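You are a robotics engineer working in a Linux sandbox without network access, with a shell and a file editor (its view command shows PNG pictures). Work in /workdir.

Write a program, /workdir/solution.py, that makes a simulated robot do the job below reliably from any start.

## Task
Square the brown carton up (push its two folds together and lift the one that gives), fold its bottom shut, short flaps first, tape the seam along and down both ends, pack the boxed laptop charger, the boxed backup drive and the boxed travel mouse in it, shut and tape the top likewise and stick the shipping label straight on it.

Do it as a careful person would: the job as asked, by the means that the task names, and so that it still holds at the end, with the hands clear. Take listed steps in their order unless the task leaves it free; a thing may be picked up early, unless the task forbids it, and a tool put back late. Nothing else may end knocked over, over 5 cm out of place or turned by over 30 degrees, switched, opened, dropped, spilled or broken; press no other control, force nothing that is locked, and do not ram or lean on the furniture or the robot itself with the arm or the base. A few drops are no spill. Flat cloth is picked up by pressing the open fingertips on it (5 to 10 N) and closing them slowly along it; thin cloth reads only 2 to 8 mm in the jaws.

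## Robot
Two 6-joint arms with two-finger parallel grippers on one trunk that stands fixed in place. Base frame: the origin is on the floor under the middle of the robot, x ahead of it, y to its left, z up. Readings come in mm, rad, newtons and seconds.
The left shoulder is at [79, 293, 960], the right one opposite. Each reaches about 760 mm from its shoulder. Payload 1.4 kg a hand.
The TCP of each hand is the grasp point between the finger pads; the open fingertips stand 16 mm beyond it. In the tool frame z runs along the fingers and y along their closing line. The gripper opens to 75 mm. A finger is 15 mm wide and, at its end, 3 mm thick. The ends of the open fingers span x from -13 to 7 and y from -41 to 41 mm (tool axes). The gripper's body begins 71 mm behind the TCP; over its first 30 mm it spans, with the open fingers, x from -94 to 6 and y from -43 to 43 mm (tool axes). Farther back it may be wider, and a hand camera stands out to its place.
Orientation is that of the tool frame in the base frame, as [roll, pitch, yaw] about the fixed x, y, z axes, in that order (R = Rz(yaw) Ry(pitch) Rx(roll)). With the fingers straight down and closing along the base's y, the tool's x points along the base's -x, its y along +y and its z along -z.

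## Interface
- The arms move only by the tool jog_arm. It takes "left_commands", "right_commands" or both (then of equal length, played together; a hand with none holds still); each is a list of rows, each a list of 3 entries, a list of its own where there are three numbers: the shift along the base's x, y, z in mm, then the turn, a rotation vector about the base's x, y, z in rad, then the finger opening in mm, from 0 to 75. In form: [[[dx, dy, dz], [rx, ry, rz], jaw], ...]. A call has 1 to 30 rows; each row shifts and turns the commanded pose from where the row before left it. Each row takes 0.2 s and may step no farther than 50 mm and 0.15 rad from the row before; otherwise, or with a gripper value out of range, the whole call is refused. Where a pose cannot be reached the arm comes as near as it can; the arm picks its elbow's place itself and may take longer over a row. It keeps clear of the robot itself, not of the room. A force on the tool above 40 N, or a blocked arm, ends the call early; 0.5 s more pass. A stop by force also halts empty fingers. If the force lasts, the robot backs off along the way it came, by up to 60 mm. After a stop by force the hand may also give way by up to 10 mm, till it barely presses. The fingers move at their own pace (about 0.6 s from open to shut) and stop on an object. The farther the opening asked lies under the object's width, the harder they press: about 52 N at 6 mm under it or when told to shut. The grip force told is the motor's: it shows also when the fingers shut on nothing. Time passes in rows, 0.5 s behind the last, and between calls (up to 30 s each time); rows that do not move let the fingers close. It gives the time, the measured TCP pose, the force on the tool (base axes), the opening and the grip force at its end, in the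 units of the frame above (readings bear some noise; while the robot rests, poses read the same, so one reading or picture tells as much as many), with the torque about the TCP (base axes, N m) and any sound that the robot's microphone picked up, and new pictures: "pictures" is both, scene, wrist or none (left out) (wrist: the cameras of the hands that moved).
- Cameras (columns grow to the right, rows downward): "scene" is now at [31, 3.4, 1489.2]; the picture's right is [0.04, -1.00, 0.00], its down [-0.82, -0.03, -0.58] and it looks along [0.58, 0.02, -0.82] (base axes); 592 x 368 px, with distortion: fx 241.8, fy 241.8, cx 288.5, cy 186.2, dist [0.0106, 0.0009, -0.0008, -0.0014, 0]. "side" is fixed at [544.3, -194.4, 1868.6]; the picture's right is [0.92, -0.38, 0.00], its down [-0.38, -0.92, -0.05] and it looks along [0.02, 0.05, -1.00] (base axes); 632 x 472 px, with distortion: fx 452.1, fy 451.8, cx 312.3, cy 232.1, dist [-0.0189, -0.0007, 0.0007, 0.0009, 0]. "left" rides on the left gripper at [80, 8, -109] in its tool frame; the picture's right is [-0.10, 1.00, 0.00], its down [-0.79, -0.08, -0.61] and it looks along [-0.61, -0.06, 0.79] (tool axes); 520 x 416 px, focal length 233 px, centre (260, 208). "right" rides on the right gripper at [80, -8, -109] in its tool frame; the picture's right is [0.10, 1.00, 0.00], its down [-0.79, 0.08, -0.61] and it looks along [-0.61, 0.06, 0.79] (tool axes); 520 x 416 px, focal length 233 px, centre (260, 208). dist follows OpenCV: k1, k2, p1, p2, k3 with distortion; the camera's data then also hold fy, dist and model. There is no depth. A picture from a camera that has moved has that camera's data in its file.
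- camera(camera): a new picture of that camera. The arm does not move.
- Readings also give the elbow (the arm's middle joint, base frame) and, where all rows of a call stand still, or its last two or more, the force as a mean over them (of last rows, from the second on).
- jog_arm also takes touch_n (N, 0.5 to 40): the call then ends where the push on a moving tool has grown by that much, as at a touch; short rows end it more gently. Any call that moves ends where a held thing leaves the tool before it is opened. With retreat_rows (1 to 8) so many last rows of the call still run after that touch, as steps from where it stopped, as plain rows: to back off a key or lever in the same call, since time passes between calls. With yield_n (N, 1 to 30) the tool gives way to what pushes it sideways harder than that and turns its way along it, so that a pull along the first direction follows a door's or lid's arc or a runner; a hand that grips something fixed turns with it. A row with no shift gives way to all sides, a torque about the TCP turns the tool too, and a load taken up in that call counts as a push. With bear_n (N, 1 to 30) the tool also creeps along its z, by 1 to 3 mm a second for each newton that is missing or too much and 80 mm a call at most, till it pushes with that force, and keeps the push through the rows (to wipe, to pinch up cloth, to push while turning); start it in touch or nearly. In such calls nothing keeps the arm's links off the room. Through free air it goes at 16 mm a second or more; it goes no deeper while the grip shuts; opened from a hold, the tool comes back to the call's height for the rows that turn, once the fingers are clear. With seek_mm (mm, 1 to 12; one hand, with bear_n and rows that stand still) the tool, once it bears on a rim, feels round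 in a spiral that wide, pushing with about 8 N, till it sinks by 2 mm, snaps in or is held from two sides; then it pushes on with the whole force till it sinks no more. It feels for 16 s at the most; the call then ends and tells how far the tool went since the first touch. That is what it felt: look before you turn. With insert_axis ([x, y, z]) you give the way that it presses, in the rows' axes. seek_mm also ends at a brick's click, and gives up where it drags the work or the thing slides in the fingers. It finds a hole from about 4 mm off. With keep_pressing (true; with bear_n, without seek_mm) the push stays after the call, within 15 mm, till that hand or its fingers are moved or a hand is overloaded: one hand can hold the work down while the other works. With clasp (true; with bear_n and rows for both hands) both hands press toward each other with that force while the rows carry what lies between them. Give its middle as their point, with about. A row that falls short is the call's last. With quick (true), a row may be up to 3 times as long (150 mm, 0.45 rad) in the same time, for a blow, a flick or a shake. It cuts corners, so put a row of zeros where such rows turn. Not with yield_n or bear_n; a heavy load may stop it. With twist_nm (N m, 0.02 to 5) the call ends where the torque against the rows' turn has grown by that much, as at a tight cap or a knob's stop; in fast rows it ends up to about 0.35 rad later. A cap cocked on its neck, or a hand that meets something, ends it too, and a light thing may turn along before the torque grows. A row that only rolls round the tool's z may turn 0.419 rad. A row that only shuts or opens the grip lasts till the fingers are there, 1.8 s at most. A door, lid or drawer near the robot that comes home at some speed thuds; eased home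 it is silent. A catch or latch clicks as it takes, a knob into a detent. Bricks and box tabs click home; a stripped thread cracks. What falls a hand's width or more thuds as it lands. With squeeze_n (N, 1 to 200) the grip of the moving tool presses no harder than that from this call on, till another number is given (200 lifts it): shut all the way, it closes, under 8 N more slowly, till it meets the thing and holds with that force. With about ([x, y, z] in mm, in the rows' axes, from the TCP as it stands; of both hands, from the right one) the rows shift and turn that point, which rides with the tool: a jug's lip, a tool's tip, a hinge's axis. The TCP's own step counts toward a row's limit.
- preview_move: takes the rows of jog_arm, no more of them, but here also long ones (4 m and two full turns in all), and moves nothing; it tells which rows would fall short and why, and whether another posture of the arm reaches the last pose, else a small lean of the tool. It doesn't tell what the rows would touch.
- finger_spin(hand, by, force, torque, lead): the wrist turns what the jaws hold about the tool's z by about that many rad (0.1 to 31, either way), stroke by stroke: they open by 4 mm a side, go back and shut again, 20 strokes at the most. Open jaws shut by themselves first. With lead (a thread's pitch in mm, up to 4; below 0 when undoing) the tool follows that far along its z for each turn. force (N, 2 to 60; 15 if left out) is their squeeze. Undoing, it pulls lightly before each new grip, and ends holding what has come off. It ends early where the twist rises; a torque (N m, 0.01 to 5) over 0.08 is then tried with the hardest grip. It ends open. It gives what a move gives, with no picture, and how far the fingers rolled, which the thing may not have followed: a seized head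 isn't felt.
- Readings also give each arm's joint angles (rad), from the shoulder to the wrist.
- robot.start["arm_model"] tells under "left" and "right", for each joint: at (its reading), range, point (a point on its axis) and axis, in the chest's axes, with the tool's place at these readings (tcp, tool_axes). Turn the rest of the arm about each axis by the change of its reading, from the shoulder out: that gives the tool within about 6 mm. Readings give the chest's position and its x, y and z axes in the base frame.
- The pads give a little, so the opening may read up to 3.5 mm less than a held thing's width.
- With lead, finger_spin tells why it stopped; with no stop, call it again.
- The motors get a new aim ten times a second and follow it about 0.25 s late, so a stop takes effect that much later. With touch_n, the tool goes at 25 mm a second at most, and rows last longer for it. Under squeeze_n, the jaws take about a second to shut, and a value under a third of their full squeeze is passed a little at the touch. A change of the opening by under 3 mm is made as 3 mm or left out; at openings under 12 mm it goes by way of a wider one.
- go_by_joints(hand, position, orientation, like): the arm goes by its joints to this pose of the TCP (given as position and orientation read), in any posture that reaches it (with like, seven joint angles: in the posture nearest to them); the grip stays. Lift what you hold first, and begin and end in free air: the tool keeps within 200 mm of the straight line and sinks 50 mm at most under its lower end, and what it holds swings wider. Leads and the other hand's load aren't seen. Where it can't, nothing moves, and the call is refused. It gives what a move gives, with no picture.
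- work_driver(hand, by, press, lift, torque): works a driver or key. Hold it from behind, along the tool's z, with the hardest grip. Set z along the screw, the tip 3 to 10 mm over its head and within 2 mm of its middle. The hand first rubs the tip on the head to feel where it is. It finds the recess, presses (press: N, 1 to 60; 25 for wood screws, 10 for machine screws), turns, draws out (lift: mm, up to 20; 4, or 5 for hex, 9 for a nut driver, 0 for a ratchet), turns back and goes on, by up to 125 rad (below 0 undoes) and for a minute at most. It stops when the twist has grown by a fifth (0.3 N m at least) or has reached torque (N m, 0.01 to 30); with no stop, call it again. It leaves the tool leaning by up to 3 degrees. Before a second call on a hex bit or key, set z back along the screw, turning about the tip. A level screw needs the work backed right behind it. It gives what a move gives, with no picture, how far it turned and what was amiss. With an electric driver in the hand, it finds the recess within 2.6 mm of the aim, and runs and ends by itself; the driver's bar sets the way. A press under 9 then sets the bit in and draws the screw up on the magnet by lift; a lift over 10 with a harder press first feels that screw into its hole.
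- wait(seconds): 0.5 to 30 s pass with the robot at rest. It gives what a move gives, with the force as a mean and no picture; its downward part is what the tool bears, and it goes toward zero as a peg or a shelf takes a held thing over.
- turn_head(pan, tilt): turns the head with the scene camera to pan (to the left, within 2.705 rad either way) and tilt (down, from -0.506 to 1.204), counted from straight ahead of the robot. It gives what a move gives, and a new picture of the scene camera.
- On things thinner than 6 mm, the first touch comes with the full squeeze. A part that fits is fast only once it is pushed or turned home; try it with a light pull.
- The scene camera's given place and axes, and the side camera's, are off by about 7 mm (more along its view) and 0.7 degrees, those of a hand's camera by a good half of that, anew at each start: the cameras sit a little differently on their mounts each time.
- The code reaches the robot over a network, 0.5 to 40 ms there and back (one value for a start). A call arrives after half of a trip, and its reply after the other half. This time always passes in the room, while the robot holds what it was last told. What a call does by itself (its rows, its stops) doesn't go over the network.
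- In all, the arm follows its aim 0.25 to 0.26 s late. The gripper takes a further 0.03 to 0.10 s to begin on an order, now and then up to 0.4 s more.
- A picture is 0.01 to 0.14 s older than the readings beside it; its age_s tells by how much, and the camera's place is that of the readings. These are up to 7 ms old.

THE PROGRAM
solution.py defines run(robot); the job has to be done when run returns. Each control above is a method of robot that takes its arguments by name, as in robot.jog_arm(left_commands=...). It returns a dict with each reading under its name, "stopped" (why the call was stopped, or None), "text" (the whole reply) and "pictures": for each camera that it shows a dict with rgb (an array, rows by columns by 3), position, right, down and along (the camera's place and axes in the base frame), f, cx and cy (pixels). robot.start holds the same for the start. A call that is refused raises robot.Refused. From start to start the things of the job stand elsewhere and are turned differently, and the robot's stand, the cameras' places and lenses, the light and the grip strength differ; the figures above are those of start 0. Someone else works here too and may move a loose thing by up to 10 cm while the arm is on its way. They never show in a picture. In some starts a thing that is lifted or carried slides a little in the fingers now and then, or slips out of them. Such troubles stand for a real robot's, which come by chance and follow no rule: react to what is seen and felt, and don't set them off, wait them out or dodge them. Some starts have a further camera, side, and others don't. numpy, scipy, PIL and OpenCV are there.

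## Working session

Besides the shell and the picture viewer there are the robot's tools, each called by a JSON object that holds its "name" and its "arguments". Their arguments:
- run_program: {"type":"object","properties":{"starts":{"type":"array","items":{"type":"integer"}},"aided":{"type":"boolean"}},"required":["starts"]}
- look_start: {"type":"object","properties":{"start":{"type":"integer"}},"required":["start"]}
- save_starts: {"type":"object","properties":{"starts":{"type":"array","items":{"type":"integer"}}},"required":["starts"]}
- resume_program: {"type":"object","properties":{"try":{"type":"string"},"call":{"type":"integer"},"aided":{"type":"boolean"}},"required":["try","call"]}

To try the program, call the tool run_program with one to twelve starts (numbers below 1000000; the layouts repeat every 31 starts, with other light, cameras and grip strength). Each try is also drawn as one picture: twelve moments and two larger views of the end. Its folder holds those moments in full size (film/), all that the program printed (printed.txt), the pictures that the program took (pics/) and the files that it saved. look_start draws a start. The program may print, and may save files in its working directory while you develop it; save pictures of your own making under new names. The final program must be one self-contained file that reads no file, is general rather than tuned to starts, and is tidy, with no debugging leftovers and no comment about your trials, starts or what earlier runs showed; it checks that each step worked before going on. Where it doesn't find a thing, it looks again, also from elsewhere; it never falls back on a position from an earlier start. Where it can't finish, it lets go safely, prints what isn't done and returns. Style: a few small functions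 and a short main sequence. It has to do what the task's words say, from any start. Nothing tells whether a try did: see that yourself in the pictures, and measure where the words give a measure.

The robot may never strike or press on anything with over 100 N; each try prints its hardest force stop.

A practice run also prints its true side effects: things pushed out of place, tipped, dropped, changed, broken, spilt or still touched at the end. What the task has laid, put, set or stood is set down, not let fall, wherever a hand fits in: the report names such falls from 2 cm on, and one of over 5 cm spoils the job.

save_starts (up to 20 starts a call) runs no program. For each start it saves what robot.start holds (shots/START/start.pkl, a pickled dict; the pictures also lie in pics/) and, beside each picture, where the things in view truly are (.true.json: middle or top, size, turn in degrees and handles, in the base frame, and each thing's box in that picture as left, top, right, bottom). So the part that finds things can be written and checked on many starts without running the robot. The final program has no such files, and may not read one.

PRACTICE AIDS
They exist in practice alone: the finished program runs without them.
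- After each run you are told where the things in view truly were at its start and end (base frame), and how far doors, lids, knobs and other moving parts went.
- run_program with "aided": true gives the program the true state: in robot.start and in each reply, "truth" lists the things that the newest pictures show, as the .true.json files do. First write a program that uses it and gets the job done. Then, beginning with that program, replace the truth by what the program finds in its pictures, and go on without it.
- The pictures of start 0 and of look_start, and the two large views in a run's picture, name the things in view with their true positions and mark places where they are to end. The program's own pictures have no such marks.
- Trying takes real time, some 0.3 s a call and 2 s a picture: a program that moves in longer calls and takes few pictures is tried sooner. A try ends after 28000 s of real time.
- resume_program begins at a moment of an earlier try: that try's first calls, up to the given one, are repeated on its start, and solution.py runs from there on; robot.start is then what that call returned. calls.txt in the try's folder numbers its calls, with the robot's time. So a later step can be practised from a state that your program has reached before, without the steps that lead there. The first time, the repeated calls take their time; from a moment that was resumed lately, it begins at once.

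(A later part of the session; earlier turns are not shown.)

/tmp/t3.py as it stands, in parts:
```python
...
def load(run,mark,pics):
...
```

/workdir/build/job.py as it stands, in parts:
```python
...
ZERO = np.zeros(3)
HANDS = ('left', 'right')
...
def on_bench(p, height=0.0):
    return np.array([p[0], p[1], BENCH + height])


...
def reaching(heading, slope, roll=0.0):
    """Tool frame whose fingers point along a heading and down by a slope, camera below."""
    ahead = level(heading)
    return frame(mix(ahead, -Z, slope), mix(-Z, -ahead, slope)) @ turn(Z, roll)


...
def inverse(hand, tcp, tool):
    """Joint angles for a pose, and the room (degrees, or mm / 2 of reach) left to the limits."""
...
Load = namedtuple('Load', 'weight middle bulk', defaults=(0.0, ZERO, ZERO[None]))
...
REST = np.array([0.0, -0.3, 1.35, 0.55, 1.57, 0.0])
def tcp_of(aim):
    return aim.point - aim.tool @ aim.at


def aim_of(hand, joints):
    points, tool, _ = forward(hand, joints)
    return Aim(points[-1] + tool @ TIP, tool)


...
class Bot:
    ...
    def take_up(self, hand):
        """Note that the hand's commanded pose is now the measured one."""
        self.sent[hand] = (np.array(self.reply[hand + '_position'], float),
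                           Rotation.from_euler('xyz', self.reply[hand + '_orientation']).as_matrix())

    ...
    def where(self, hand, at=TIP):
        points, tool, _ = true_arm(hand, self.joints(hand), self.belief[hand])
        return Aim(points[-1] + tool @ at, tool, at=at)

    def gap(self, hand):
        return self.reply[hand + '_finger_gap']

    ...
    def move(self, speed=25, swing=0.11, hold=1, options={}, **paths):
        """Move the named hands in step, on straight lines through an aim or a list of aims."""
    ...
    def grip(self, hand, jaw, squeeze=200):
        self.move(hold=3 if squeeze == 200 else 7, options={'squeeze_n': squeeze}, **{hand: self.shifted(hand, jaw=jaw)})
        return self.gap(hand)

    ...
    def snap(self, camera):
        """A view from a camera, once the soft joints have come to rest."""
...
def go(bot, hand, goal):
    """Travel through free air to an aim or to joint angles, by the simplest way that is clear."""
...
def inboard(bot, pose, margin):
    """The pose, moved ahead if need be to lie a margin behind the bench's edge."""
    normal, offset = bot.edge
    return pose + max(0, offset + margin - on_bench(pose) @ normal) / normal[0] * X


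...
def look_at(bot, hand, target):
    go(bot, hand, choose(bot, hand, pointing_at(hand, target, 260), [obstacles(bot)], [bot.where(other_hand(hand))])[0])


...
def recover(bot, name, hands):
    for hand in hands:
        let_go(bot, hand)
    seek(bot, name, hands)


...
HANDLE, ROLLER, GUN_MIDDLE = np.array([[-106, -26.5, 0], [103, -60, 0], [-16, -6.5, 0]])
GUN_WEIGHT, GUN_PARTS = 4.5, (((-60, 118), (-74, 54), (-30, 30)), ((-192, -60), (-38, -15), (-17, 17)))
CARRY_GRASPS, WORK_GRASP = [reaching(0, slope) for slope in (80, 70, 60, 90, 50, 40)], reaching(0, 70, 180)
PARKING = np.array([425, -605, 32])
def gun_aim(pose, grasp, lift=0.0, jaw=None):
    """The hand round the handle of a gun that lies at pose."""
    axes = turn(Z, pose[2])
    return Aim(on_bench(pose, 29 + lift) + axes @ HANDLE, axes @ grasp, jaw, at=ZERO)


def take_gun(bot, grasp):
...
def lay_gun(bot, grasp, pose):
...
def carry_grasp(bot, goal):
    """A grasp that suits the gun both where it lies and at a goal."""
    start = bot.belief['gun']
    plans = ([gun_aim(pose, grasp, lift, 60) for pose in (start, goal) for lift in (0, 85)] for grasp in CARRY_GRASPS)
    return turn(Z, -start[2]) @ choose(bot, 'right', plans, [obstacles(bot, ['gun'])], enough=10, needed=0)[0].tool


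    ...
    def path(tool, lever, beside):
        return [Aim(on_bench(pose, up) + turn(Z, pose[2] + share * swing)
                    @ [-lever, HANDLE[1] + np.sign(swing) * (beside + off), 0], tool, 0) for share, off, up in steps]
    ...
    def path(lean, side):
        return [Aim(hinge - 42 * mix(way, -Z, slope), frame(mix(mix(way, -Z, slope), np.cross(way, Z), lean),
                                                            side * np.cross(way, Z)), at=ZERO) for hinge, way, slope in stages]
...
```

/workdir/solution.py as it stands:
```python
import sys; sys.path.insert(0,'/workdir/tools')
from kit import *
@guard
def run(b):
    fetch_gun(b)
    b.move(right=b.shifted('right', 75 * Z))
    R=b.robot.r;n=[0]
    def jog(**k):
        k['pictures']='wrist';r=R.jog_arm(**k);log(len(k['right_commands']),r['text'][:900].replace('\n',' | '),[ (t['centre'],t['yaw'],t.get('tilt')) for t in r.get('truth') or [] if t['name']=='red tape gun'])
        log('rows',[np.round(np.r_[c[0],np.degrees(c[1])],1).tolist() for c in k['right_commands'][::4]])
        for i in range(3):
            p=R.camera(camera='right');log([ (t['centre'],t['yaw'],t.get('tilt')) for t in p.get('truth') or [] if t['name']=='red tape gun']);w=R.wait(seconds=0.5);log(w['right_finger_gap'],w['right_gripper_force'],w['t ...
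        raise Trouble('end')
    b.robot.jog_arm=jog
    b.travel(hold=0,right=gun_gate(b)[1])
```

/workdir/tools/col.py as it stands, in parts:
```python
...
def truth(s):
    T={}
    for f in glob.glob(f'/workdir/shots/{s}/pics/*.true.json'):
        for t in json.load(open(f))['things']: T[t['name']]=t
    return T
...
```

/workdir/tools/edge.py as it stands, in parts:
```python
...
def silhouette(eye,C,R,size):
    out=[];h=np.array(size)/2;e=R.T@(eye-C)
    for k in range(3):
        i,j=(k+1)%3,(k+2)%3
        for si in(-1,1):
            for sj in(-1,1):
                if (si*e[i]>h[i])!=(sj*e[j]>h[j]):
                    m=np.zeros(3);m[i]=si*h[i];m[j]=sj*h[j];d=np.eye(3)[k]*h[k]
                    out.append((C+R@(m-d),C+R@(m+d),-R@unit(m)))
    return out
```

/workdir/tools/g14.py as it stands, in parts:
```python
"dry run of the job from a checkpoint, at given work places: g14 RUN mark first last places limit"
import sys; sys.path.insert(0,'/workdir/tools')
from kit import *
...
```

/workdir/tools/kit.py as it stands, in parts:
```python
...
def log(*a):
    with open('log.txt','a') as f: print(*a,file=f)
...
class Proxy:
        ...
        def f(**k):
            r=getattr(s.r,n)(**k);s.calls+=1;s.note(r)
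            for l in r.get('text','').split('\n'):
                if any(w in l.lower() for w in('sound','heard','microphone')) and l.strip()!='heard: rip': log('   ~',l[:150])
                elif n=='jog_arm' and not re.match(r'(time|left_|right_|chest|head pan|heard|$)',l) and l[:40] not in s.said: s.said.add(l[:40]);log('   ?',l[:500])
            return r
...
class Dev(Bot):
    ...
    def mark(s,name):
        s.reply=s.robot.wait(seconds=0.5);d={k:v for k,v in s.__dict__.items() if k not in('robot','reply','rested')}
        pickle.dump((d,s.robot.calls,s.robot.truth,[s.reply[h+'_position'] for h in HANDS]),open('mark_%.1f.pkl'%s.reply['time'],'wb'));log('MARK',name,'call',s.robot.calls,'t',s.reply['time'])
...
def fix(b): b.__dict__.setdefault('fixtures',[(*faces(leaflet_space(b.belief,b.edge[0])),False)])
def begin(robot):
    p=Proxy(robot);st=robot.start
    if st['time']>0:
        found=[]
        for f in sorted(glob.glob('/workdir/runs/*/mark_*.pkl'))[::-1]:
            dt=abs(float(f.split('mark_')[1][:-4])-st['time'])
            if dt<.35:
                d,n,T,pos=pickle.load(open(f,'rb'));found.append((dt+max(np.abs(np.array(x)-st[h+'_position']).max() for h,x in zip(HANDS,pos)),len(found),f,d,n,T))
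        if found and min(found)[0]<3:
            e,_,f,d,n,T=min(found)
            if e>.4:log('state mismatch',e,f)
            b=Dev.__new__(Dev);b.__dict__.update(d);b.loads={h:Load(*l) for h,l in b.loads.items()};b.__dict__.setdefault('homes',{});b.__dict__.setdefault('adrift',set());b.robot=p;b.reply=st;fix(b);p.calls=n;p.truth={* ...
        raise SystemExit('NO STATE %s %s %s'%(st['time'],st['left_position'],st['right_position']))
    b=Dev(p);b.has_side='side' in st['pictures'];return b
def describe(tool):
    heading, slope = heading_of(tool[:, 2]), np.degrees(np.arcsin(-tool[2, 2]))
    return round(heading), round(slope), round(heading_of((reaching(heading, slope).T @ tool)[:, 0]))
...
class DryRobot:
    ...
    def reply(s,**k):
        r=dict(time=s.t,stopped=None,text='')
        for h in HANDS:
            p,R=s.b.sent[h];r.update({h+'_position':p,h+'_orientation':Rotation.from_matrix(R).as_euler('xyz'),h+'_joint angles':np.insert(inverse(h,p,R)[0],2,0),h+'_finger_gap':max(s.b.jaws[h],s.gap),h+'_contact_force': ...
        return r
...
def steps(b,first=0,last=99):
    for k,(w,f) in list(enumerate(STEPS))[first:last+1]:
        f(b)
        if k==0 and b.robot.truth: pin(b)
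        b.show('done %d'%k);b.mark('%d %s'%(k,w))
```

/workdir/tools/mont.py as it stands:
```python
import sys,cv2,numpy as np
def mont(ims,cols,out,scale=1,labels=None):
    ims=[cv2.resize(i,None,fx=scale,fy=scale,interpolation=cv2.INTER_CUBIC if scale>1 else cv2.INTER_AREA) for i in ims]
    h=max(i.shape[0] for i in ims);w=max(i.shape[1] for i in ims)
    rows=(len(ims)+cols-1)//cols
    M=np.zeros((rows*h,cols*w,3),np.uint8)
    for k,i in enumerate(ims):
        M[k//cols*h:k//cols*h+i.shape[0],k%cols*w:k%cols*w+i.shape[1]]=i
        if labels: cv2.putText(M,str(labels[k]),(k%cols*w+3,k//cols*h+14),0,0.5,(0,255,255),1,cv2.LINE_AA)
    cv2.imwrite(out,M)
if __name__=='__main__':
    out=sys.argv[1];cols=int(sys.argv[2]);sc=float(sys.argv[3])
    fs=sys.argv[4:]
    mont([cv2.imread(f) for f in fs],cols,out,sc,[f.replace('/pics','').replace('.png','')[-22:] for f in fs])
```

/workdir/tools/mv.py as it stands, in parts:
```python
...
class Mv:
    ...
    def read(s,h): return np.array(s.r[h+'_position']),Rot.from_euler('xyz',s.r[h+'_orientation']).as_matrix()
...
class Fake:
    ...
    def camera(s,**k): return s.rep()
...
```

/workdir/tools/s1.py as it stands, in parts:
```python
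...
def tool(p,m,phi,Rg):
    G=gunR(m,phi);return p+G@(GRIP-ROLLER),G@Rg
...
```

View /tmp/o.png

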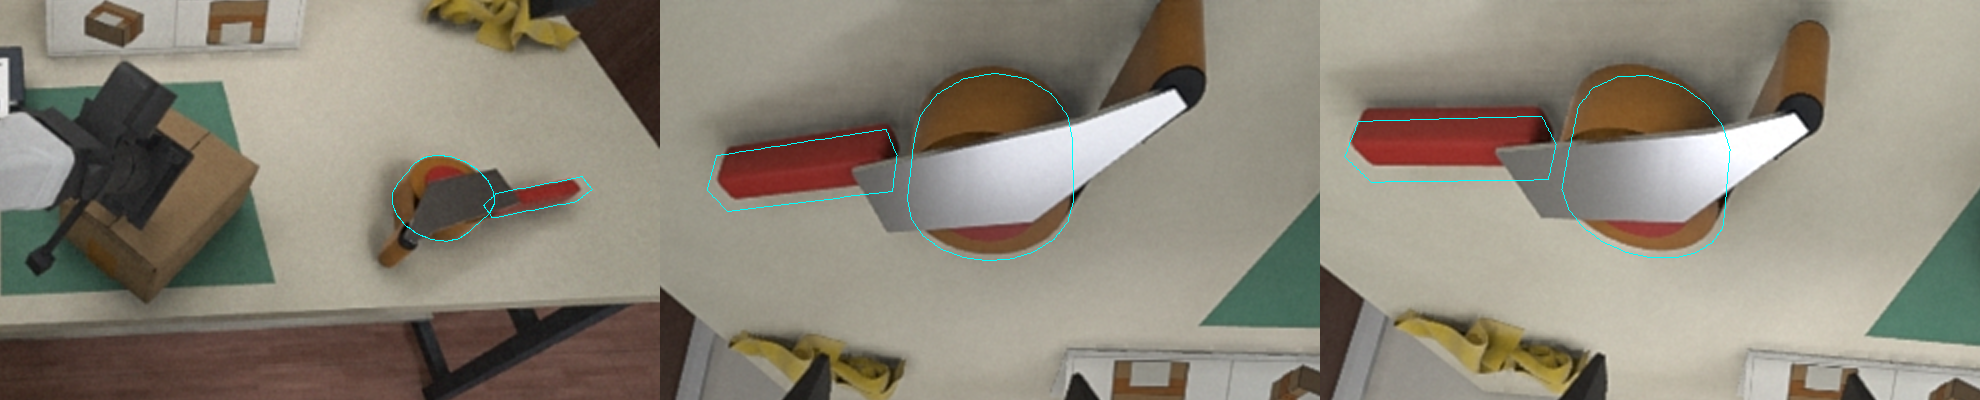

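```bash
cd /workdir; tools/sol <<'EOF'
n=[0];old=job.seek
def seek(bot,name,hands=HANDS):
    n[0]+=1
    if bot.reply['time']>1390:
        bot.mark('flipped')
        go(bot,'right',REST)
        for c in ('scene','side'):
            bot.robot.camera(camera=c)
        log(bot.robot.truth['red tape gun'])
        for s in ((462,-561),(480,-640)):
            look_at(bot,'right',on_bench(s));bot.snap('right')
        log(bot.robot.truth['red tape gun'],bot.gauge)
        raise KeyError('end')
    old(bot,name,hands)
job.seek=seek
steps(b,10)
EOF
```

```text
(no output)
```

{"name": "resume_program", "arguments": {"try": "136_start52", "call": 745, "aided": true}}

```text
start 52: the program ran to its end; ended at 1548 s after 204 calls; force stops 0; side effects: none; picture: runs/140_start52/film.png
truly, at the start (base frame, mm): boxed laptop charger middle [398.0, 80.0, 757.0], turned 154.0 degrees; brown carton inside top [460.0, -165.0, 818.0], turned -90.0 degrees; boxed backup drive middle [543.0, 112.0, 752.0], turned -67.0 degrees; boxed travel mouse middle [430.0, 260.0, 758.0], turned 65.0 degrees; shipping label middle [664.0, 70.0, 815.0], turned -90.0 degrees; brown carton left bottom flap middle [420.0, -135.0, 748.0], turned to 0.0 degrees (shut 90.0, open 0.0); brown carton front bottom flap middle [416.0, -165.0, 742.0], turned to 0.0 degrees (shut 90.0, open 0.0); brown carton left wall middle [500.0, -135.0, 748.0], turned to 2.0 degrees (shut 90.0, open 0.0); brown carton back bottom flap middle [416.0, -315.0, 751.0], turned to 0.0 degrees (shut 90.0, open 0.0); brown carton back wall middle [500.0, -315.0, 751.0], turned to 178.0 degrees (shut 90.0, open 0.0); brown carton left top flap middle [580.0, -135.0, 748.0], turned to 0.0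 degrees (shut 90.0, open 0.0); brown carton front top flap middle [584.0, -165.0, 742.0], turned to 0.0 degrees (shut 90.0, open 0.0); brown carton back top flap middle [584.0, -315.0, 751.0], turned to 0.0 degrees (shut 90.0, open 0.0); label feeder middle [690.0, 70.0, 777.0], turned -90.0 degrees
truly, at the end (base frame, mm): brown carton middle [532.0, -108.0, 787.0], turned -47.0 degrees; boxed laptop charger middle [450.0, -190.0, 764.0], turned 134.0 degrees; shipping label middle [462.0, -172.0, 835.0], turned -136.0 degrees
truly, parts that move: brown carton left bottom flap turns from 90 (shut) to 0 (open) degrees: 0 at the start, 0 to 0 on the way, 0 at the end; brown carton front bottom flap turns from 90 (shut) to 0 (open) degrees: 0 at the start, 0 to 0 on the way, 0 at the end; brown carton left wall turns from 90 (shut) to 0 (open) degrees: 2 at the start, 2 to 89.9 on the way, 89.9 at the end; brown carton back bottom flap turns from 90 (shut) to 0 (open) degrees: 0 at the start, 0 to 0 on the way, 0 at the end; brown carton back wall turns from 90 (shut) to 0 (open) degrees: 178 at the start, 90.1 to 178 on the way, 90.1 at the end; brown carton left top flap turns from 90 (shut) to 0 (open) degrees: 0 at the start, 0 to 90 on the way, 89.9 at the end; brown carton front top flap turns from 90 (shut) to 0 (open) degrees: 0 at the start, 0 to 90.3 on the way, 90.2 at the end; brown carton back top flap turns from 90 (shut) to 0 (open) degrees: 0 at the start, 0 to 90.3 on the way, 90.2 at the end
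```

```bash
cd /workdir; grep -n "TROUBLE\|RETRY\|MARK\|thud\|FAILED" runs/140_start52/log.txt | cut -c1-200; echo; grep -n "TROUBLE\|RETRY\|MARK\|thud\|FAILED" runs/137_start52/log.txt | cut -c1-200; head -20 runs/140_start52/log.txt | cut -c1-150; echo; head -20 runs/137_start52/log.txt | cut -c1-150; tail -30 runs/140_start52/calls.txt | cut -c1-100 | head -3
```

```text
101:MARK 10 tape the top call 844 t 1392.0
184:MARK 11 stick the label on call 929 t 1516.8
205:MARK 12 put the tape gun back call 949 t 1548.3

10:   ~ heard: thud
12:  TROUBLE stopped in row 3 (right hand): the held thing left the tool; the commanded pose is now the measured  [] [array([ 588, -501, 1083])]
13:   # RETRY gun stopped in row 3 (right hand): the held thing left the tool; the commanded pose is now the measured one
63:  TROUBLE stopped in row 23 (right hand): the held thing left the tool; the commanded pose is now the measured [] [array([ 530, -571, 1006])]
64:   # RETRY gun stopped in row 23 (right hand): the held thing left the tool; the commanded pose is now the measured one
84:  TROUBLE a pose is out of reach ['right hand out of reach, approached as far as the arm can: row 1 (row 1: the arm would meet the other arm; short by 35.0 mm and 0.035 rad)'] [array([481,  10, 992
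85:  TROUBLE a pose is out of reach ['right hand out of reach, approached as far as the arm can: row 1 (row 1: the arm would meet the other arm; short by 35.0 mm and 0.035 rad)'] [array([481,  10, 992
87:FAILED Trouble('the gun is not to be found') [('steps', 139), ('tape_seam', 1900), ('persist', 1121), ('recover', 1111), ('seek', 1036)]
   ? right joints allow a turn about the tool's z of: [0.524, -1.047]
go:922 1248 r [ 350 -688  855] e [-1 -2  1] [-1  0  0] F [0 1 0] g60 
   # confirm gun 0.72 [ 425.2 -606.5   33.1] [ 425. -610.   30.]
   # fit confirm gun 0.81 [ 425.  -606.7   32.5] 
take_gun:1143 1251 r [ 348 -686  811] e [-1  0  2] [0 0 1] F [-1  1  2] g60 
take_gun:1144 1254 r [ 349 -686  771] e [-1  0  2] [0 0 1] F [0 0 0] g60 
take_gun:1145 1255 r [ 348 -686  769] e [-1  0  0] [0 0 0] F [-1  1  2] g22 
take_gun:1150 1256 r [ 348 -687  807] e [-1 -1 -7] [0 0 0] F [ 0  0 -5] g22 
bring_gun:1858 1258 r [ 351 -688  884] e [ 1 -2 -5] [0 0 0] F [ 1  0 -6] g22 
bring_gun:1860 1265 r [ 584 -500 1067] e [ 1 -2 -5] [ 1  1 -1] F [ 3 -2 -4] g22 
bring_gun:1861 1267 r [ 589 -295  869] e [ 4 -2  3] [ 0 -1  0] F [-1  1 -5] g22 
run_tape:1876 1270 r [ 556 -265  783] e [ 0 -3 -7] [0 1 0] F [ 4 -1 -4] g22 
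   ? left joints allow a turn about the tool's z of: [1.92, -2.094]
bear_down:1847 1271 l [ 432 -127  833] e [-3  1 -3] [1 0 0] F [ 0  0 24] g42 
   # -126.5 -47.0 miss [-2 -2 -6] [0 0 0] [0 0 0] [-4  1 -5]
   # -126.5 -47.0 miss [ 1  0 -3] [1 1 3] [0 0 0] [-2  1 -4]
   # -120.5 -47.0 miss [1 0 1] [0 1 5] [0 0 0] [-4  1 -4]
   # -120.5 -47.0 miss [3 0 0] [0 1 5] [1 0 0] [-8  2 -3]
   # -120.5 -38.5 miss [ 2  0 -3] [0 1 4] [3 0 0] [-6  1 -5]
   # -120.5 -30.0 miss [1 2 1] [0 1 6] [4 0 0] [-6  1 -6]

   ? right joints allow a turn about the tool's z of: [0.524, -1.047]
go:922 1248 r [ 349 -688  855] e [-2 -2  1] [-1  0  1] F [1 0 0] g60 
   # confirm gun 0.72 [ 425.2 -606.5   33.1] [ 425. -610.   30.]
   # fit confirm gun 0.78 [ 425.  -606.9   32.5] 
take_gun:1143 1251 r [ 349 -685  812] e [-1  1  3] [0 1 1] F [1 0 0] g60 
take_gun:1144 1253 r [ 349 -686  771] e [-1  0  2] [0 0 1] F [-1  1  0] g60 
take_gun:1145 1255 r [ 348 -686  768] e [-1  0 -1] [0 1 0] F [-1  2  1] g22 
take_gun:1150 1256 r [ 349 -686  808] e [-1  0 -6] [0 0 0] F [ 0  0 -5] g22 
bring_gun:1858 1258 r [ 350 -687  883] e [ 0  0 -6] [0 0 0] F [ 0  0 -4] g22 
   ~ heard: thud
   ? stopped in row 3 (right hand): the held thing left the tool; the commanded pose is now the measured one
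  TROUBLE stopped in row 3 (right hand): the held thing left the tool; the commanded pose is now the measured  [] [array([ 588, -501, 1083])]
   # RETRY gun stopped in row 3 (right hand): the held thing left the tool; the commanded pose is now the measured one
go:922 1270 r [ 440 -299 1343] e [1 1 5] [ 0 -1  0] F [ 1 -1  1] g0 
   # ease right 25 (4, 55, 0)
go:922 1276 r [ 449 -514  963] e [ 2 -2  4] [-1  0 -1] F [0 0 1] g75 
go:922 1280 r [ 440 -301 1334] e [ 0 -1 -4] [-1  1  0] F [1 0 0] g75 
   # find gun [ 625. -555.   96.] 0.55
   # fit seek gun 0.86 [ 625.3 -553.8   98.3] 
   # ease right -154 (98, 90, 0)
920 1504.3 s jog_arm
921 1505.5 s jog_arm
922 1506.4 s jog_arm
```

```bash
cd /workdir; sed -n '868,882p' runs/137_start52/calls.txt; ls runs/136_start52/mark* | tail -3
python3 - <<'EOF'
import sys; sys.path.insert(0,'/workdir/tools')
s=open('/workdir/tools/kit.py').read()
s=s.replace("""        raise SystemExit('NO STATE""","""        if BORROW:
            d,n,T,pos=pickle.load(open(sorted(glob.glob('/workdir/runs/%s/mark_*.pkl'%BORROW[0]),key=lambda f:float(f.split('mark_')[1][:-4]))[BORROW[1]],'rb'))
            b=Dev.__new__(Dev);b.__dict__.update(d);b.loads={h:Load() for h in HANDS};b.robot=p;b.reply=st;fix(b);p.calls=BORROW[2];p.truth={**T,**p.truth}
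            for h in HANDS: b.take_up(h);b.aims[h]=b.where(h);b.jaws[h]=b.gap(h)
            return b
        raise SystemExit('NO STATE""").replace("def begin(robot):","BORROW=[]\ndef begin(robot):")
open('/workdir/tools/kit.py','w').write(s)
EOF
```

```text
runs/136_start52/mark_666.0.pkl
runs/136_start52/mark_729.2.pkl
runs/136_start52/mark_772.5.pkl
```

```bash
cd /workdir; wc -l runs/137_start52/calls.txt; grep -n " 139[0-9]\.[0-9] s\| 140[0-9]\.[0-9] s" runs/137_start52/calls.txt; head -3 runs/137_start52/calls.txt
```

```text
831 runs/137_start52/calls.txt
809:809 1393.2 s jog_arm
810:810 1394.5 s jog_arm
811:811 1396.2 s jog_arm
812:812 1400.6 s jog_arm
813:813 1401.3 s go_by_joints
814:814 1402.7 s wait
815:815 1402.7 s camera
816:816 1406.7 s jog_arm
817:817 1408.0 s wait
818:818 1408.0 s camera
1 3.8 s jog_arm
2 5.1 s wait
3 5.1 s camera
```

```bash
cd /workdir; tools/sol <<'EOF'
b.belief.set('gun',[462,-561,98],[9,9,9],gun_shape)
b.mark('flipped')
go(b,'right',REST)
for c in ('scene','side'):
    b.robot.camera(camera=c)
log(b.robot.truth['red tape gun'])
for s in ((462,-561),(480,-640)):
    look_at(b,'right',on_bench(s));b.snap('right')
go(b,'right',Aim(on_bench((420,-560),200),reaching(0,80),75));b.snap('right')
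log(b.robot.truth['red tape gun'],b.gauge)
EOF
sed -i "s/^@guard/BORROW[:]=['136_start52',-1,811]\n@guard/" solution.py
```

```text
(no output)
```

{"name": "resume_program", "arguments": {"try": "137_start52", "call": 811, "aided": true}}

```text
start 52: the program ran to its end; ended at 1416 s after 13 calls; force stops 0; side effects: ct gun on the floor; carton back top is still touched; carton front top is still touched; picture: runs/141_start52/film.png
truly, at the start (base frame, mm): boxed laptop charger middle [398.0, 80.0, 757.0], turned 154.0 degrees; brown carton inside top [460.0, -165.0, 818.0], turned -90.0 degrees; boxed backup drive middle [543.0, 112.0, 752.0], turned -67.0 degrees; boxed travel mouse middle [430.0, 260.0, 758.0], turned 65.0 degrees; shipping label middle [664.0, 70.0, 815.0], turned -90.0 degrees; brown carton left bottom flap middle [420.0, -135.0, 748.0], turned to 0.0 degrees (shut 90.0, open 0.0); brown carton front bottom flap middle [416.0, -165.0, 742.0], turned to 0.0 degrees (shut 90.0, open 0.0); brown carton left wall middle [500.0, -135.0, 748.0], turned to 2.0 degrees (shut 90.0, open 0.0); brown carton back bottom flap middle [416.0, -315.0, 751.0], turned to 0.0 degrees (shut 90.0, open 0.0); brown carton back wall middle [500.0, -315.0, 751.0], turned to 178.0 degrees (shut 90.0, open 0.0); brown carton left top flap middle [580.0, -135.0, 748.0], turned to 0.0 degrees (shut 90.0, open 0.0); brown carton front top flap middle [584.0, -165.0, 742.0], turned to 0.0 degrees (shut 90.0, open 0.0); brown carton back top flap middle [584.0, -315.0, 751.0], turned to 0.0 degrees (shut 90.0, open 0.0); label feeder middle [690.0, 70.0, 777.0], turned -90.0 degrees
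truly, at the end (base frame, mm): brown carton middle [533.0, -103.0, 787.0], turned -44.0 degrees; shipping label middle [664.0, 70.0, 815.0], turned -90.0 degrees; brown carton left top flap middle [430.0, -110.0, 829.0], turned to 90.0 degrees (shut 90.0, open 0.0); brown carton left wall middle [403.0, -84.0, 787.0], turned to 89.9 degrees (shut 90.0, open 0.0); brown carton front top flap middle [506.0, -131.0, 833.0], turned to 90.3 degrees (shut 90.0, open 0.0); brown carton back top flap middle [452.0, -186.0, 833.0], turned to 90.3 degrees (shut 90.0, open 0.0); brown carton back wall middle [426.0, -213.0, 787.0], turned to 90.1 degrees (shut 90.0, open 0.0); brown carton right top flap middle [528.0, -206.0, 829.0], turned to 90.0 degrees (shut 90.0, open 0.0); brown carton right wall middle [556.0, -233.0, 787.0], turned to 89.9 degrees (shut 90.0, open 0.0); label feeder middle [690.0, 70.0, 777.0], turned -90.0 degrees
truly, parts that move: brown carton left bottom flap turns from 90 (shut) to 0 (open) degrees: 0 at the start, 0 to 0 on the way, 0 at the end; brown carton front bottom flap turns from 90 (shut) to 0 (open) degrees: 0 at the start, 0 to 0 on the way, 0 at the end; brown carton left wall turns from 90 (shut) to 0 (open) degrees: 2 at the start, 2 to 89.9 on the way, 89.9 at the end; brown carton back bottom flap turns from 90 (shut) to 0 (open) degrees: 0 at the start, 0 to 0 on the way, 0 at the end; brown carton back wall turns from 90 (shut) to 0 (open) degrees: 178 at the start, 90.1 to 178 on the way, 90.1 at the end; brown carton left top flap turns from 90 (shut) to 0 (open) degrees: 0 at the start, 0 to 90 on the way, 90 at the end; brown carton front top flap turns from 90 (shut) to 0 (open) degrees: 0 at the start, 0 to 90.3 on the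 way, 90.3 at the end; brown carton back top flap turns from 90 (shut) to 0 (open) degrees: 0 at the start, 0 to 90.3 on the way, 90.3 at the end
```

```bash
cd /workdir; cat runs/141_start52/log.txt | cut -c1-250; ls runs/141_start52/pics | tail; python3 tools/mont.py /tmp/o.png 3 1 runs/141_start52/film/09* runs/141_start52/film/1[01]*
```

```text
MARK flipped call 812 t 1398.4
   ? right joints allow a turn about the tool's z of: [1.92, -2.094]
go:922 1403 r [ 437 -296 1338] e [-3  4  0] [-1  1  2] F [0 0 2] g15 
{'name': 'red tape gun', 'centre': [410.0, -627.0, 769.0], 'size': [307.0, 125.0, 58.0], 'yaw': 33.0, 'tilt': 0, 'foot_top_z': [740.0, 798.0], 'handles': [[341.0, -692.0, 769.0]]}
   # ease right 25 (-8, 55, 0)
go:922 1407 r [ 321 -543  964] e [-1 -1  6] [0 0 0] F [0 0 0] g75 
   # ease right 25 (-14, 55, 0)
go:922 1410 r [ 340 -602  962] e [-3  4  4] [ 0 -1  1] F [-2  2 -1] g75 
go:922 1414 r [ 420 -556  945] e [0 4 5] [ 1 -1  0] F [-3  2 -1] g75 
{'name': 'red tape gun', 'centre': [410.0, -627.0, 769.0], 'size': [307.0, 125.0, 58.0], 'yaw': 33.0, 'tilt': 0, 'foot_top_z': [740.0, 798.0], 'handles': [[341.0, -692.0, 769.0]]} [2.  4.4]
880_scene.json
880_scene.png
881_side.json
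881_side.png
884_right.json
884_right.png
887_right.json
887_right.png
890_right.json
890_right.png
```

View /tmp/o.png

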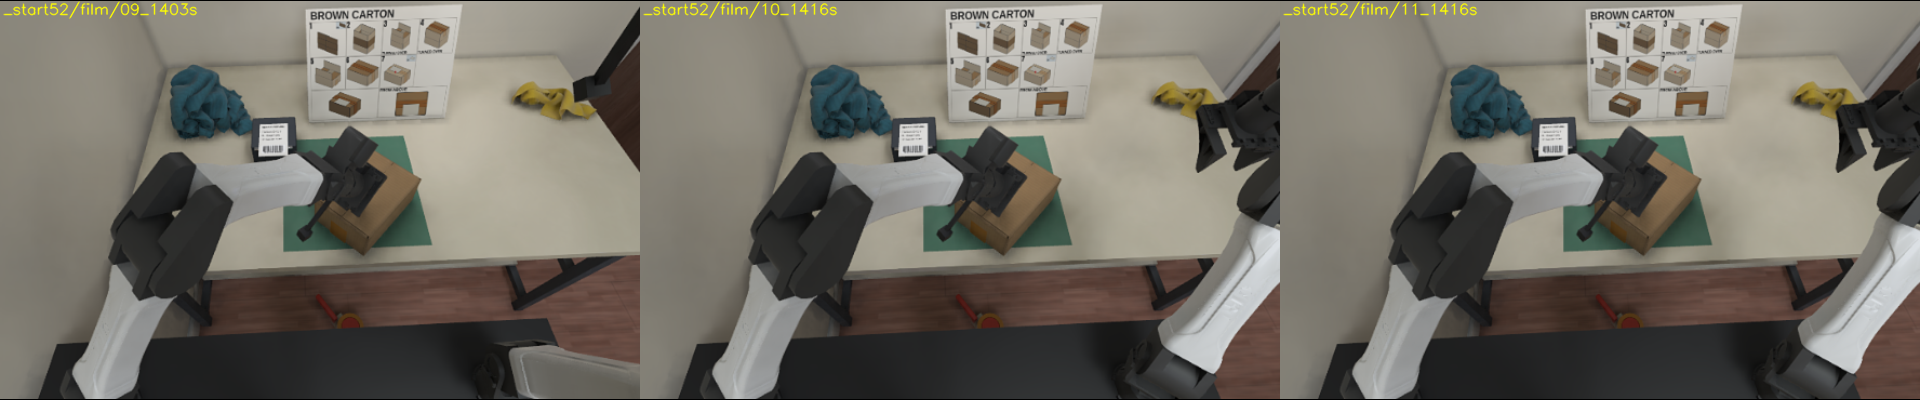

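```bash
cd /workdir; tools/sol <<'EOF'
steps(b,0,0)
T=lambda tag:(b.snap('scene'),b.snap('right'),log(tag,b.robot.truth['red tape gun'],'red tape gun' in b.robot.seen,b.gap('right'),b.reply['right_gripper_force']))
job.HANDLE=np.array([-135,-26.5,0])
park=inboard(b,PARKING,120)
grasp=carry_grasp(b,b.belief['gun']);slope=np.degrees(np.arcsin(-grasp[2,2]))
take_gun(b,grasp);T('taken')
hang=lambda t:aim_of('right',np.array([0.55,0.5,1.02,1.45,np.pi/2+np.radians(t),-np.pi/2]))
log(slope,describe(hang(slope).tool),describe(hang(-80).tool),hang(0).tool[:,1])
go(b,'right',hang(slope));T('hung')
b.grip('right',0,9);T('loose')
b.move(right=[hang(t) for t in np.linspace(slope,0,4)[1:]]);T('half')
b.move(right=[hang(t) for t in np.linspace(0,-80,4)[1:]]);T('over')
b.grip('right',0);T('tight')
log(b.where('right',ZERO))
bulk=np.vstack([list(product(*part)) for part in GUN_PARTS])*[1,-1,-1]
job.HANDLE=np.array([-135,26.5,0])
b.loads['right']=Load(GUN_WEIGHT,(GUN_MIDDLE*[1,-1,-1]-job.HANDLE)@WORK_GRASP,(bulk-job.HANDLE)@WORK_GRASP)
goal=np.array([480,-590,38.])
go(b,'right',gun_aim(goal,WORK_GRASP,80));T('above')
lay_gun(b,WORK_GRASP,goal);T('laid')
b.mark('flipped')
go(b,'right',REST);T('rest')
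for s in ((480,-590),(480,-500)):
    look_at(b,'right',on_bench(s));T('look')
go(b,'right',gun_aim(goal,reaching(0,50),85,60));T('pre')
EOF
cat > /tmp/t4.py <<'EOF'
import sys; sys.path.insert(0,'/workdir/tools')
from kit import *
hang=lambda t,s:aim_of('right',np.array([0.55,0.5,1.02,1.45,np.pi/2+np.radians(t),s*np.pi/2]))
for s in (1,-1):
  for t in (80,0,-80): a=hang(t,s);print(s,t,tcp_of(a),a.tool.T.round(2).tolist())
for g in ((480,-590,38),(450,-590,32),(470,-560,32)):
  job.HANDLE=np.array([-135,26.5,0])
  for l in (0,85): a=gun_aim(np.array(g),WORK_GRASP,l);print(g,inverse('right',a.point,a.tool)[1])
EOF
python3 /tmp/t4.py
```

```text
1 80 [ 493.8 -217.1 1120. ] [[0.05, 0.24, -0.97], [0.84, 0.52, 0.17], [0.54, -0.82, -0.17]]
1 0 [ 402.9  -38.1 1027.3] [[-0.52, 0.85, 0.0], [0.84, 0.52, 0.17], [0.15, 0.09, -0.99]]
1 -80 [ 310.    54.4 1205.4] [[-0.23, 0.06, 0.97], [0.84, 0.52, 0.17], [-0.49, 0.86, -0.17]]
-1 80 [ 489.2 -237.9 1205.4] [[-0.05, -0.24, 0.97], [-0.84, -0.52, -0.17], [0.54, -0.82, -0.17]]
-1 0 [ 448.9 -113.2 1027.3] [[0.52, -0.85, 0.0], [-0.84, -0.52, -0.17], [0.15, 0.09, -0.99]]
-1 -80 [ 330.6   49.1 1120. ] [[0.23, -0.06, -0.97], [-0.84, -0.52, -0.17], [-0.49, 0.86, -0.17]]
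(480, -590, 38) 31.66015318622405
(480, -590, 38) 20.925343699165868
(450, -590, 32) 35.95642710844148
(450, -590, 32) 29.247554834458732
(470, -560, 32) 31.422816133957312
(470, -560, 32) 31.422816133957312
```

```bash
cd /workdir; sed -i 's/\[0.55,0.5,1.02/[-0.55,0.5,1.02/' solution.py
```

```text
(no output)
```

{"name": "run_program", "arguments": {"starts": [52], "aided": true}}

```text
start 52: the program ran to its end; ended at 147 s after 74 calls; force stops 0; side effects: none; picture: runs/142_start52/film.png
truly, at the start (base frame, mm): boxed laptop charger middle [398.0, 80.0, 757.0], turned 154.0 degrees; brown carton inside top [460.0, -165.0, 818.0], turned -90.0 degrees; boxed backup drive middle [543.0, 112.0, 752.0], turned -67.0 degrees; boxed travel mouse middle [430.0, 260.0, 758.0], turned 65.0 degrees; shipping label middle [664.0, 70.0, 815.0], turned -90.0 degrees; brown carton left bottom flap middle [420.0, -135.0, 748.0], turned to 0.0 degrees (shut 90.0, open 0.0); brown carton front bottom flap middle [416.0, -165.0, 742.0], turned to 0.0 degrees (shut 90.0, open 0.0); brown carton left wall middle [500.0, -135.0, 748.0], turned to 2.0 degrees (shut 90.0, open 0.0); brown carton back bottom flap middle [416.0, -315.0, 751.0], turned to 0.0 degrees (shut 90.0, open 0.0); brown carton back wall middle [500.0, -315.0, 751.0], turned to 178.0 degrees (shut 90.0, open 0.0); brown carton left top flap middle [580.0, -135.0, 748.0], turned to 0.0 degrees (shut 90.0, open 0.0); brown carton front top flap middle [584.0, -165.0, 742.0], turned to 0.0 degrees (shut 90.0, open 0.0); brown carton back top flap middle [584.0, -315.0, 751.0], turned to 0.0 degrees (shut 90.0, open 0.0); label feeder middle [690.0, 70.0, 777.0], turned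 -90.0 degrees
truly, at the end (base frame, mm): brown carton middle [500.0, -165.0, 742.0], turned -90.0 degrees; boxed laptop charger middle [398.0, 80.0, 757.0], turned 154.0 degrees; brown carton inside top [460.0, -165.0, 818.0], turned -90.0 degrees; boxed backup drive middle [543.0, 112.0, 752.0], turned -67.0 degrees; boxed travel mouse middle [430.0, 260.0, 758.0], turned 65.0 degrees; shipping label middle [664.0, 70.0, 815.0], turned -90.0 degrees; red tape gun middle [536.0, -550.0, 769.0], turned -4.0 degrees; brown carton right bottom flap middle [420.0, -345.0, 744.0], turned to -0.0 degrees (shut 90.0, open 0.0); brown carton right wall middle [500.0, -345.0, 744.0], turned to 2.0 degrees (shut 90.0, open 0.0); brown carton back bottom flap middle [416.0, -315.0, 751.0], turned to 0.0 degrees (shut 90.0, open 0.0); brown carton back wall middle [500.0, -315.0, 751.0], turned to 178.0 degrees (shut 90.0, open 0.0); brown carton right top flap middle [580.0, -345.0, 744.0], turned to -0.0 degrees (shut 90.0, open 0.0); brown carton back top flap middle [584.0, -315.0, 751.0], turned to 0.0 degrees (shut 90.0, open 0.0); brown carton front bottom flap middle [416.0, -165.0, 742.0], turned to 0.0 degrees (shut 90.0, open 0.0); brown carton front top flap middle [584.0, -165.0, 742.0], turned to 0.0 degrees (shut 90.0, open 0.0); brown carton left bottom flap middle [420.0, -135.0, 748.0], turned to 0.0 degrees (shut 90.0, open 0.0)
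truly, parts that move: brown carton left bottom flap turns from 90 (shut) to 0 (open) degrees: 0 at the start, 0 to 0 on the way, 0 at the end; brown carton front bottom flap turns from 90 (shut) to 0 (open) degrees: 0 at the start, 0 to 0 on the way, 0 at the end; brown carton left wall turns from 90 (shut) to 0 (open) degrees: 2 at the start, 2 to 2 on the way, 2 at the end; brown carton back bottom flap turns from 90 (shut) to 0 (open) degrees: 0 at the start, 0 to 0 on the way, 0 at the end; brown carton back wall turns from 90 (shut) to 0 (open) degrees: 178 at the start, 178 to 178 on the way, 178 at the end; brown carton left top flap turns from 90 (shut) to 0 (open) degrees: 0 at the start, 0 to 0 on the way, 0 at the end; brown carton front top flap turns from 90 (shut) to 0 (open) degrees: 0 at the start, 0 to 0 on the way, 0 at the end; brown carton back top flap turns from 90 (shut) to 0 (open) degrees: 0 at the start, 0 to 0 on the way, 0 at the end
```

```bash
cd /workdir; sed -n '/MARK 0/,$p' runs/142_start52/log.txt | cut -c1-230; cd runs/142_start52/pics; ls | tail -30 | grep png | tr '\n' ' '
```

```text
MARK 0 find the things call 61 t 131.4
   # ease right 10 (0, 80, 0)
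go:922 136 r [ 425 -575  856] e [ 1 -2  2] [-1  0 -1] F [-1  0  1] g60 
   # confirm gun 0.7 [ 559.7 -546.1    0.2] [ 555. -550.    0.]
   # fit confirm gun 0.66 [ 559.4 -545.8   -0.2] 
take_gun:1143 140 r [ 422 -571  811] e [-3  1  2] [0 0 0] F [-2  1  0] g60 
take_gun:1144 142 r [ 424 -573  772] e [ 0 -1  3] [0 0 0] F [-1  0  0] g60 
take_gun:1145 143 r [ 423 -571  771] e [-2  0  2] [0 0 0] F [ 1 -1  2] g22 
take_gun:1150 145 r [ 433 -574  814] e [ 9 -2  0] [-1 -2  0] F [0 0 0] g15 
taken {'name': 'red tape gun', 'centre': [536.0, -550.0, 769.0], 'size': [307.0, 125.0, 58.0], 'yaw': -4.0, 'tilt': 0, 'foot_top_z': [740.0, 798.0], 'handles': [[441.0, -561.0, 769.0]]} True 0.0 38.3
79.99999999999999 (-120, 10, -170) (57, 10, -10) [-0.8  0.5 -0.2]
   ? stopped in row 1 (right hand): the held thing left the tool; the commanded pose is now the measured one
  TROUBLE stopped in row 1 (right hand): the held thing left the tool; the commanded pose is now the measured  [] [array([ 441, -575,  801])]
FAILED Trouble('stopped in row 1 (right hand): the held thing left the tool; the commanded pose is now the measured one') [('go', 922), ('travel', 713), ('play', 27), ('play', 761)]
   >  [ 500 -165  742] yaw -90.0 tilt 0   
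045_right.png 049_right.png 053_right.png 057_right.png 061_right.png 065_right.png 069_right.png 073_right.png 077_right.png 079_side.png 084_scene.png 085_right.png 092_scene.png 093_right.png 095_side.png 
```

```bash
cd /workdir; python3 tools/mont.py /tmp/o.png 3 1 runs/142_start52/pics/085_right.png runs/142_start52/pics/093_right.png runs/142_start52/pics/092_scene.png; grep -n "take_gun" runs/136_start52/log.txt | head -4; tail -14 runs/142_start52/calls.txt
```

```text
41:take_gun:1143 140 r [ 451 -572  812] e [-3  0  3] [0 1 0] F [0 0 1] g60 
42:take_gun:1144 142 r [ 452 -572  771] e [-2  0  2] [0 1 0] F [-1  1  0] g60 
43:take_gun:1145 144 r [ 452 -571  770] e [-2  1  1] [0 1 0] F [1 0 1] g22 
44:take_gun:1150 145 r [ 455 -573  810] e [ 1  0 -4] [0 0 0] F [ 0 -1 -4] g22 
61 131.4 s wait
62 135.8 s jog_arm
63 137.1 s wait
64 137.1 s camera
65 137.2 s camera
66 139.5 s jog_arm
67 141.9 s jog_arm
68 143.4 s jog_arm
69 144.8 s jog_arm
70 146.1 s wait
71 146.1 s camera
72 146.2 s camera
73 146.6 s jog_arm
74 146.6 s camera
```

View /tmp/o.png

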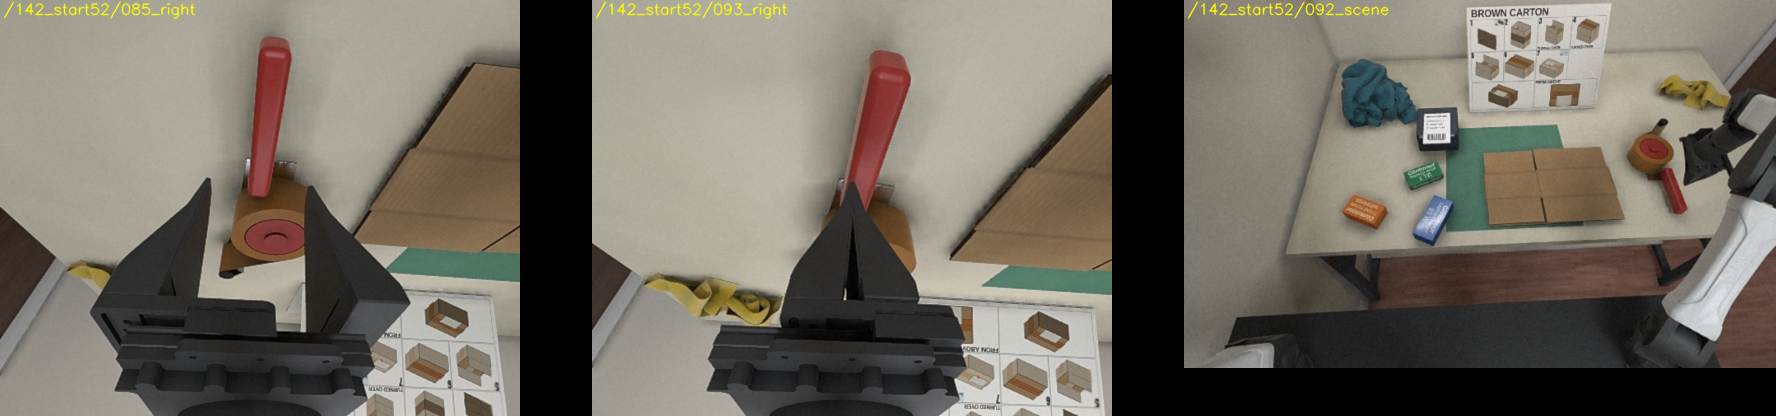

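```bash
cd /workdir; python3 - <<'EOF'
s=open('solution.py').read()
s=s.replace("""    take_gun(b,grasp);T('taken')
""","""    for k in range(3):
        take_gun(b,grasp);T('taken')
        if b.gap('right')>15:break
        b.loads['right']=Load();b.grip('right',60);b.belief.set('gun',b.homes['gun'],[9,9,9],gun_shape);recover(b,'gun',['right'])
""")
open('solution.py','w').write(s)
EOF
```

```text
(no output)
```

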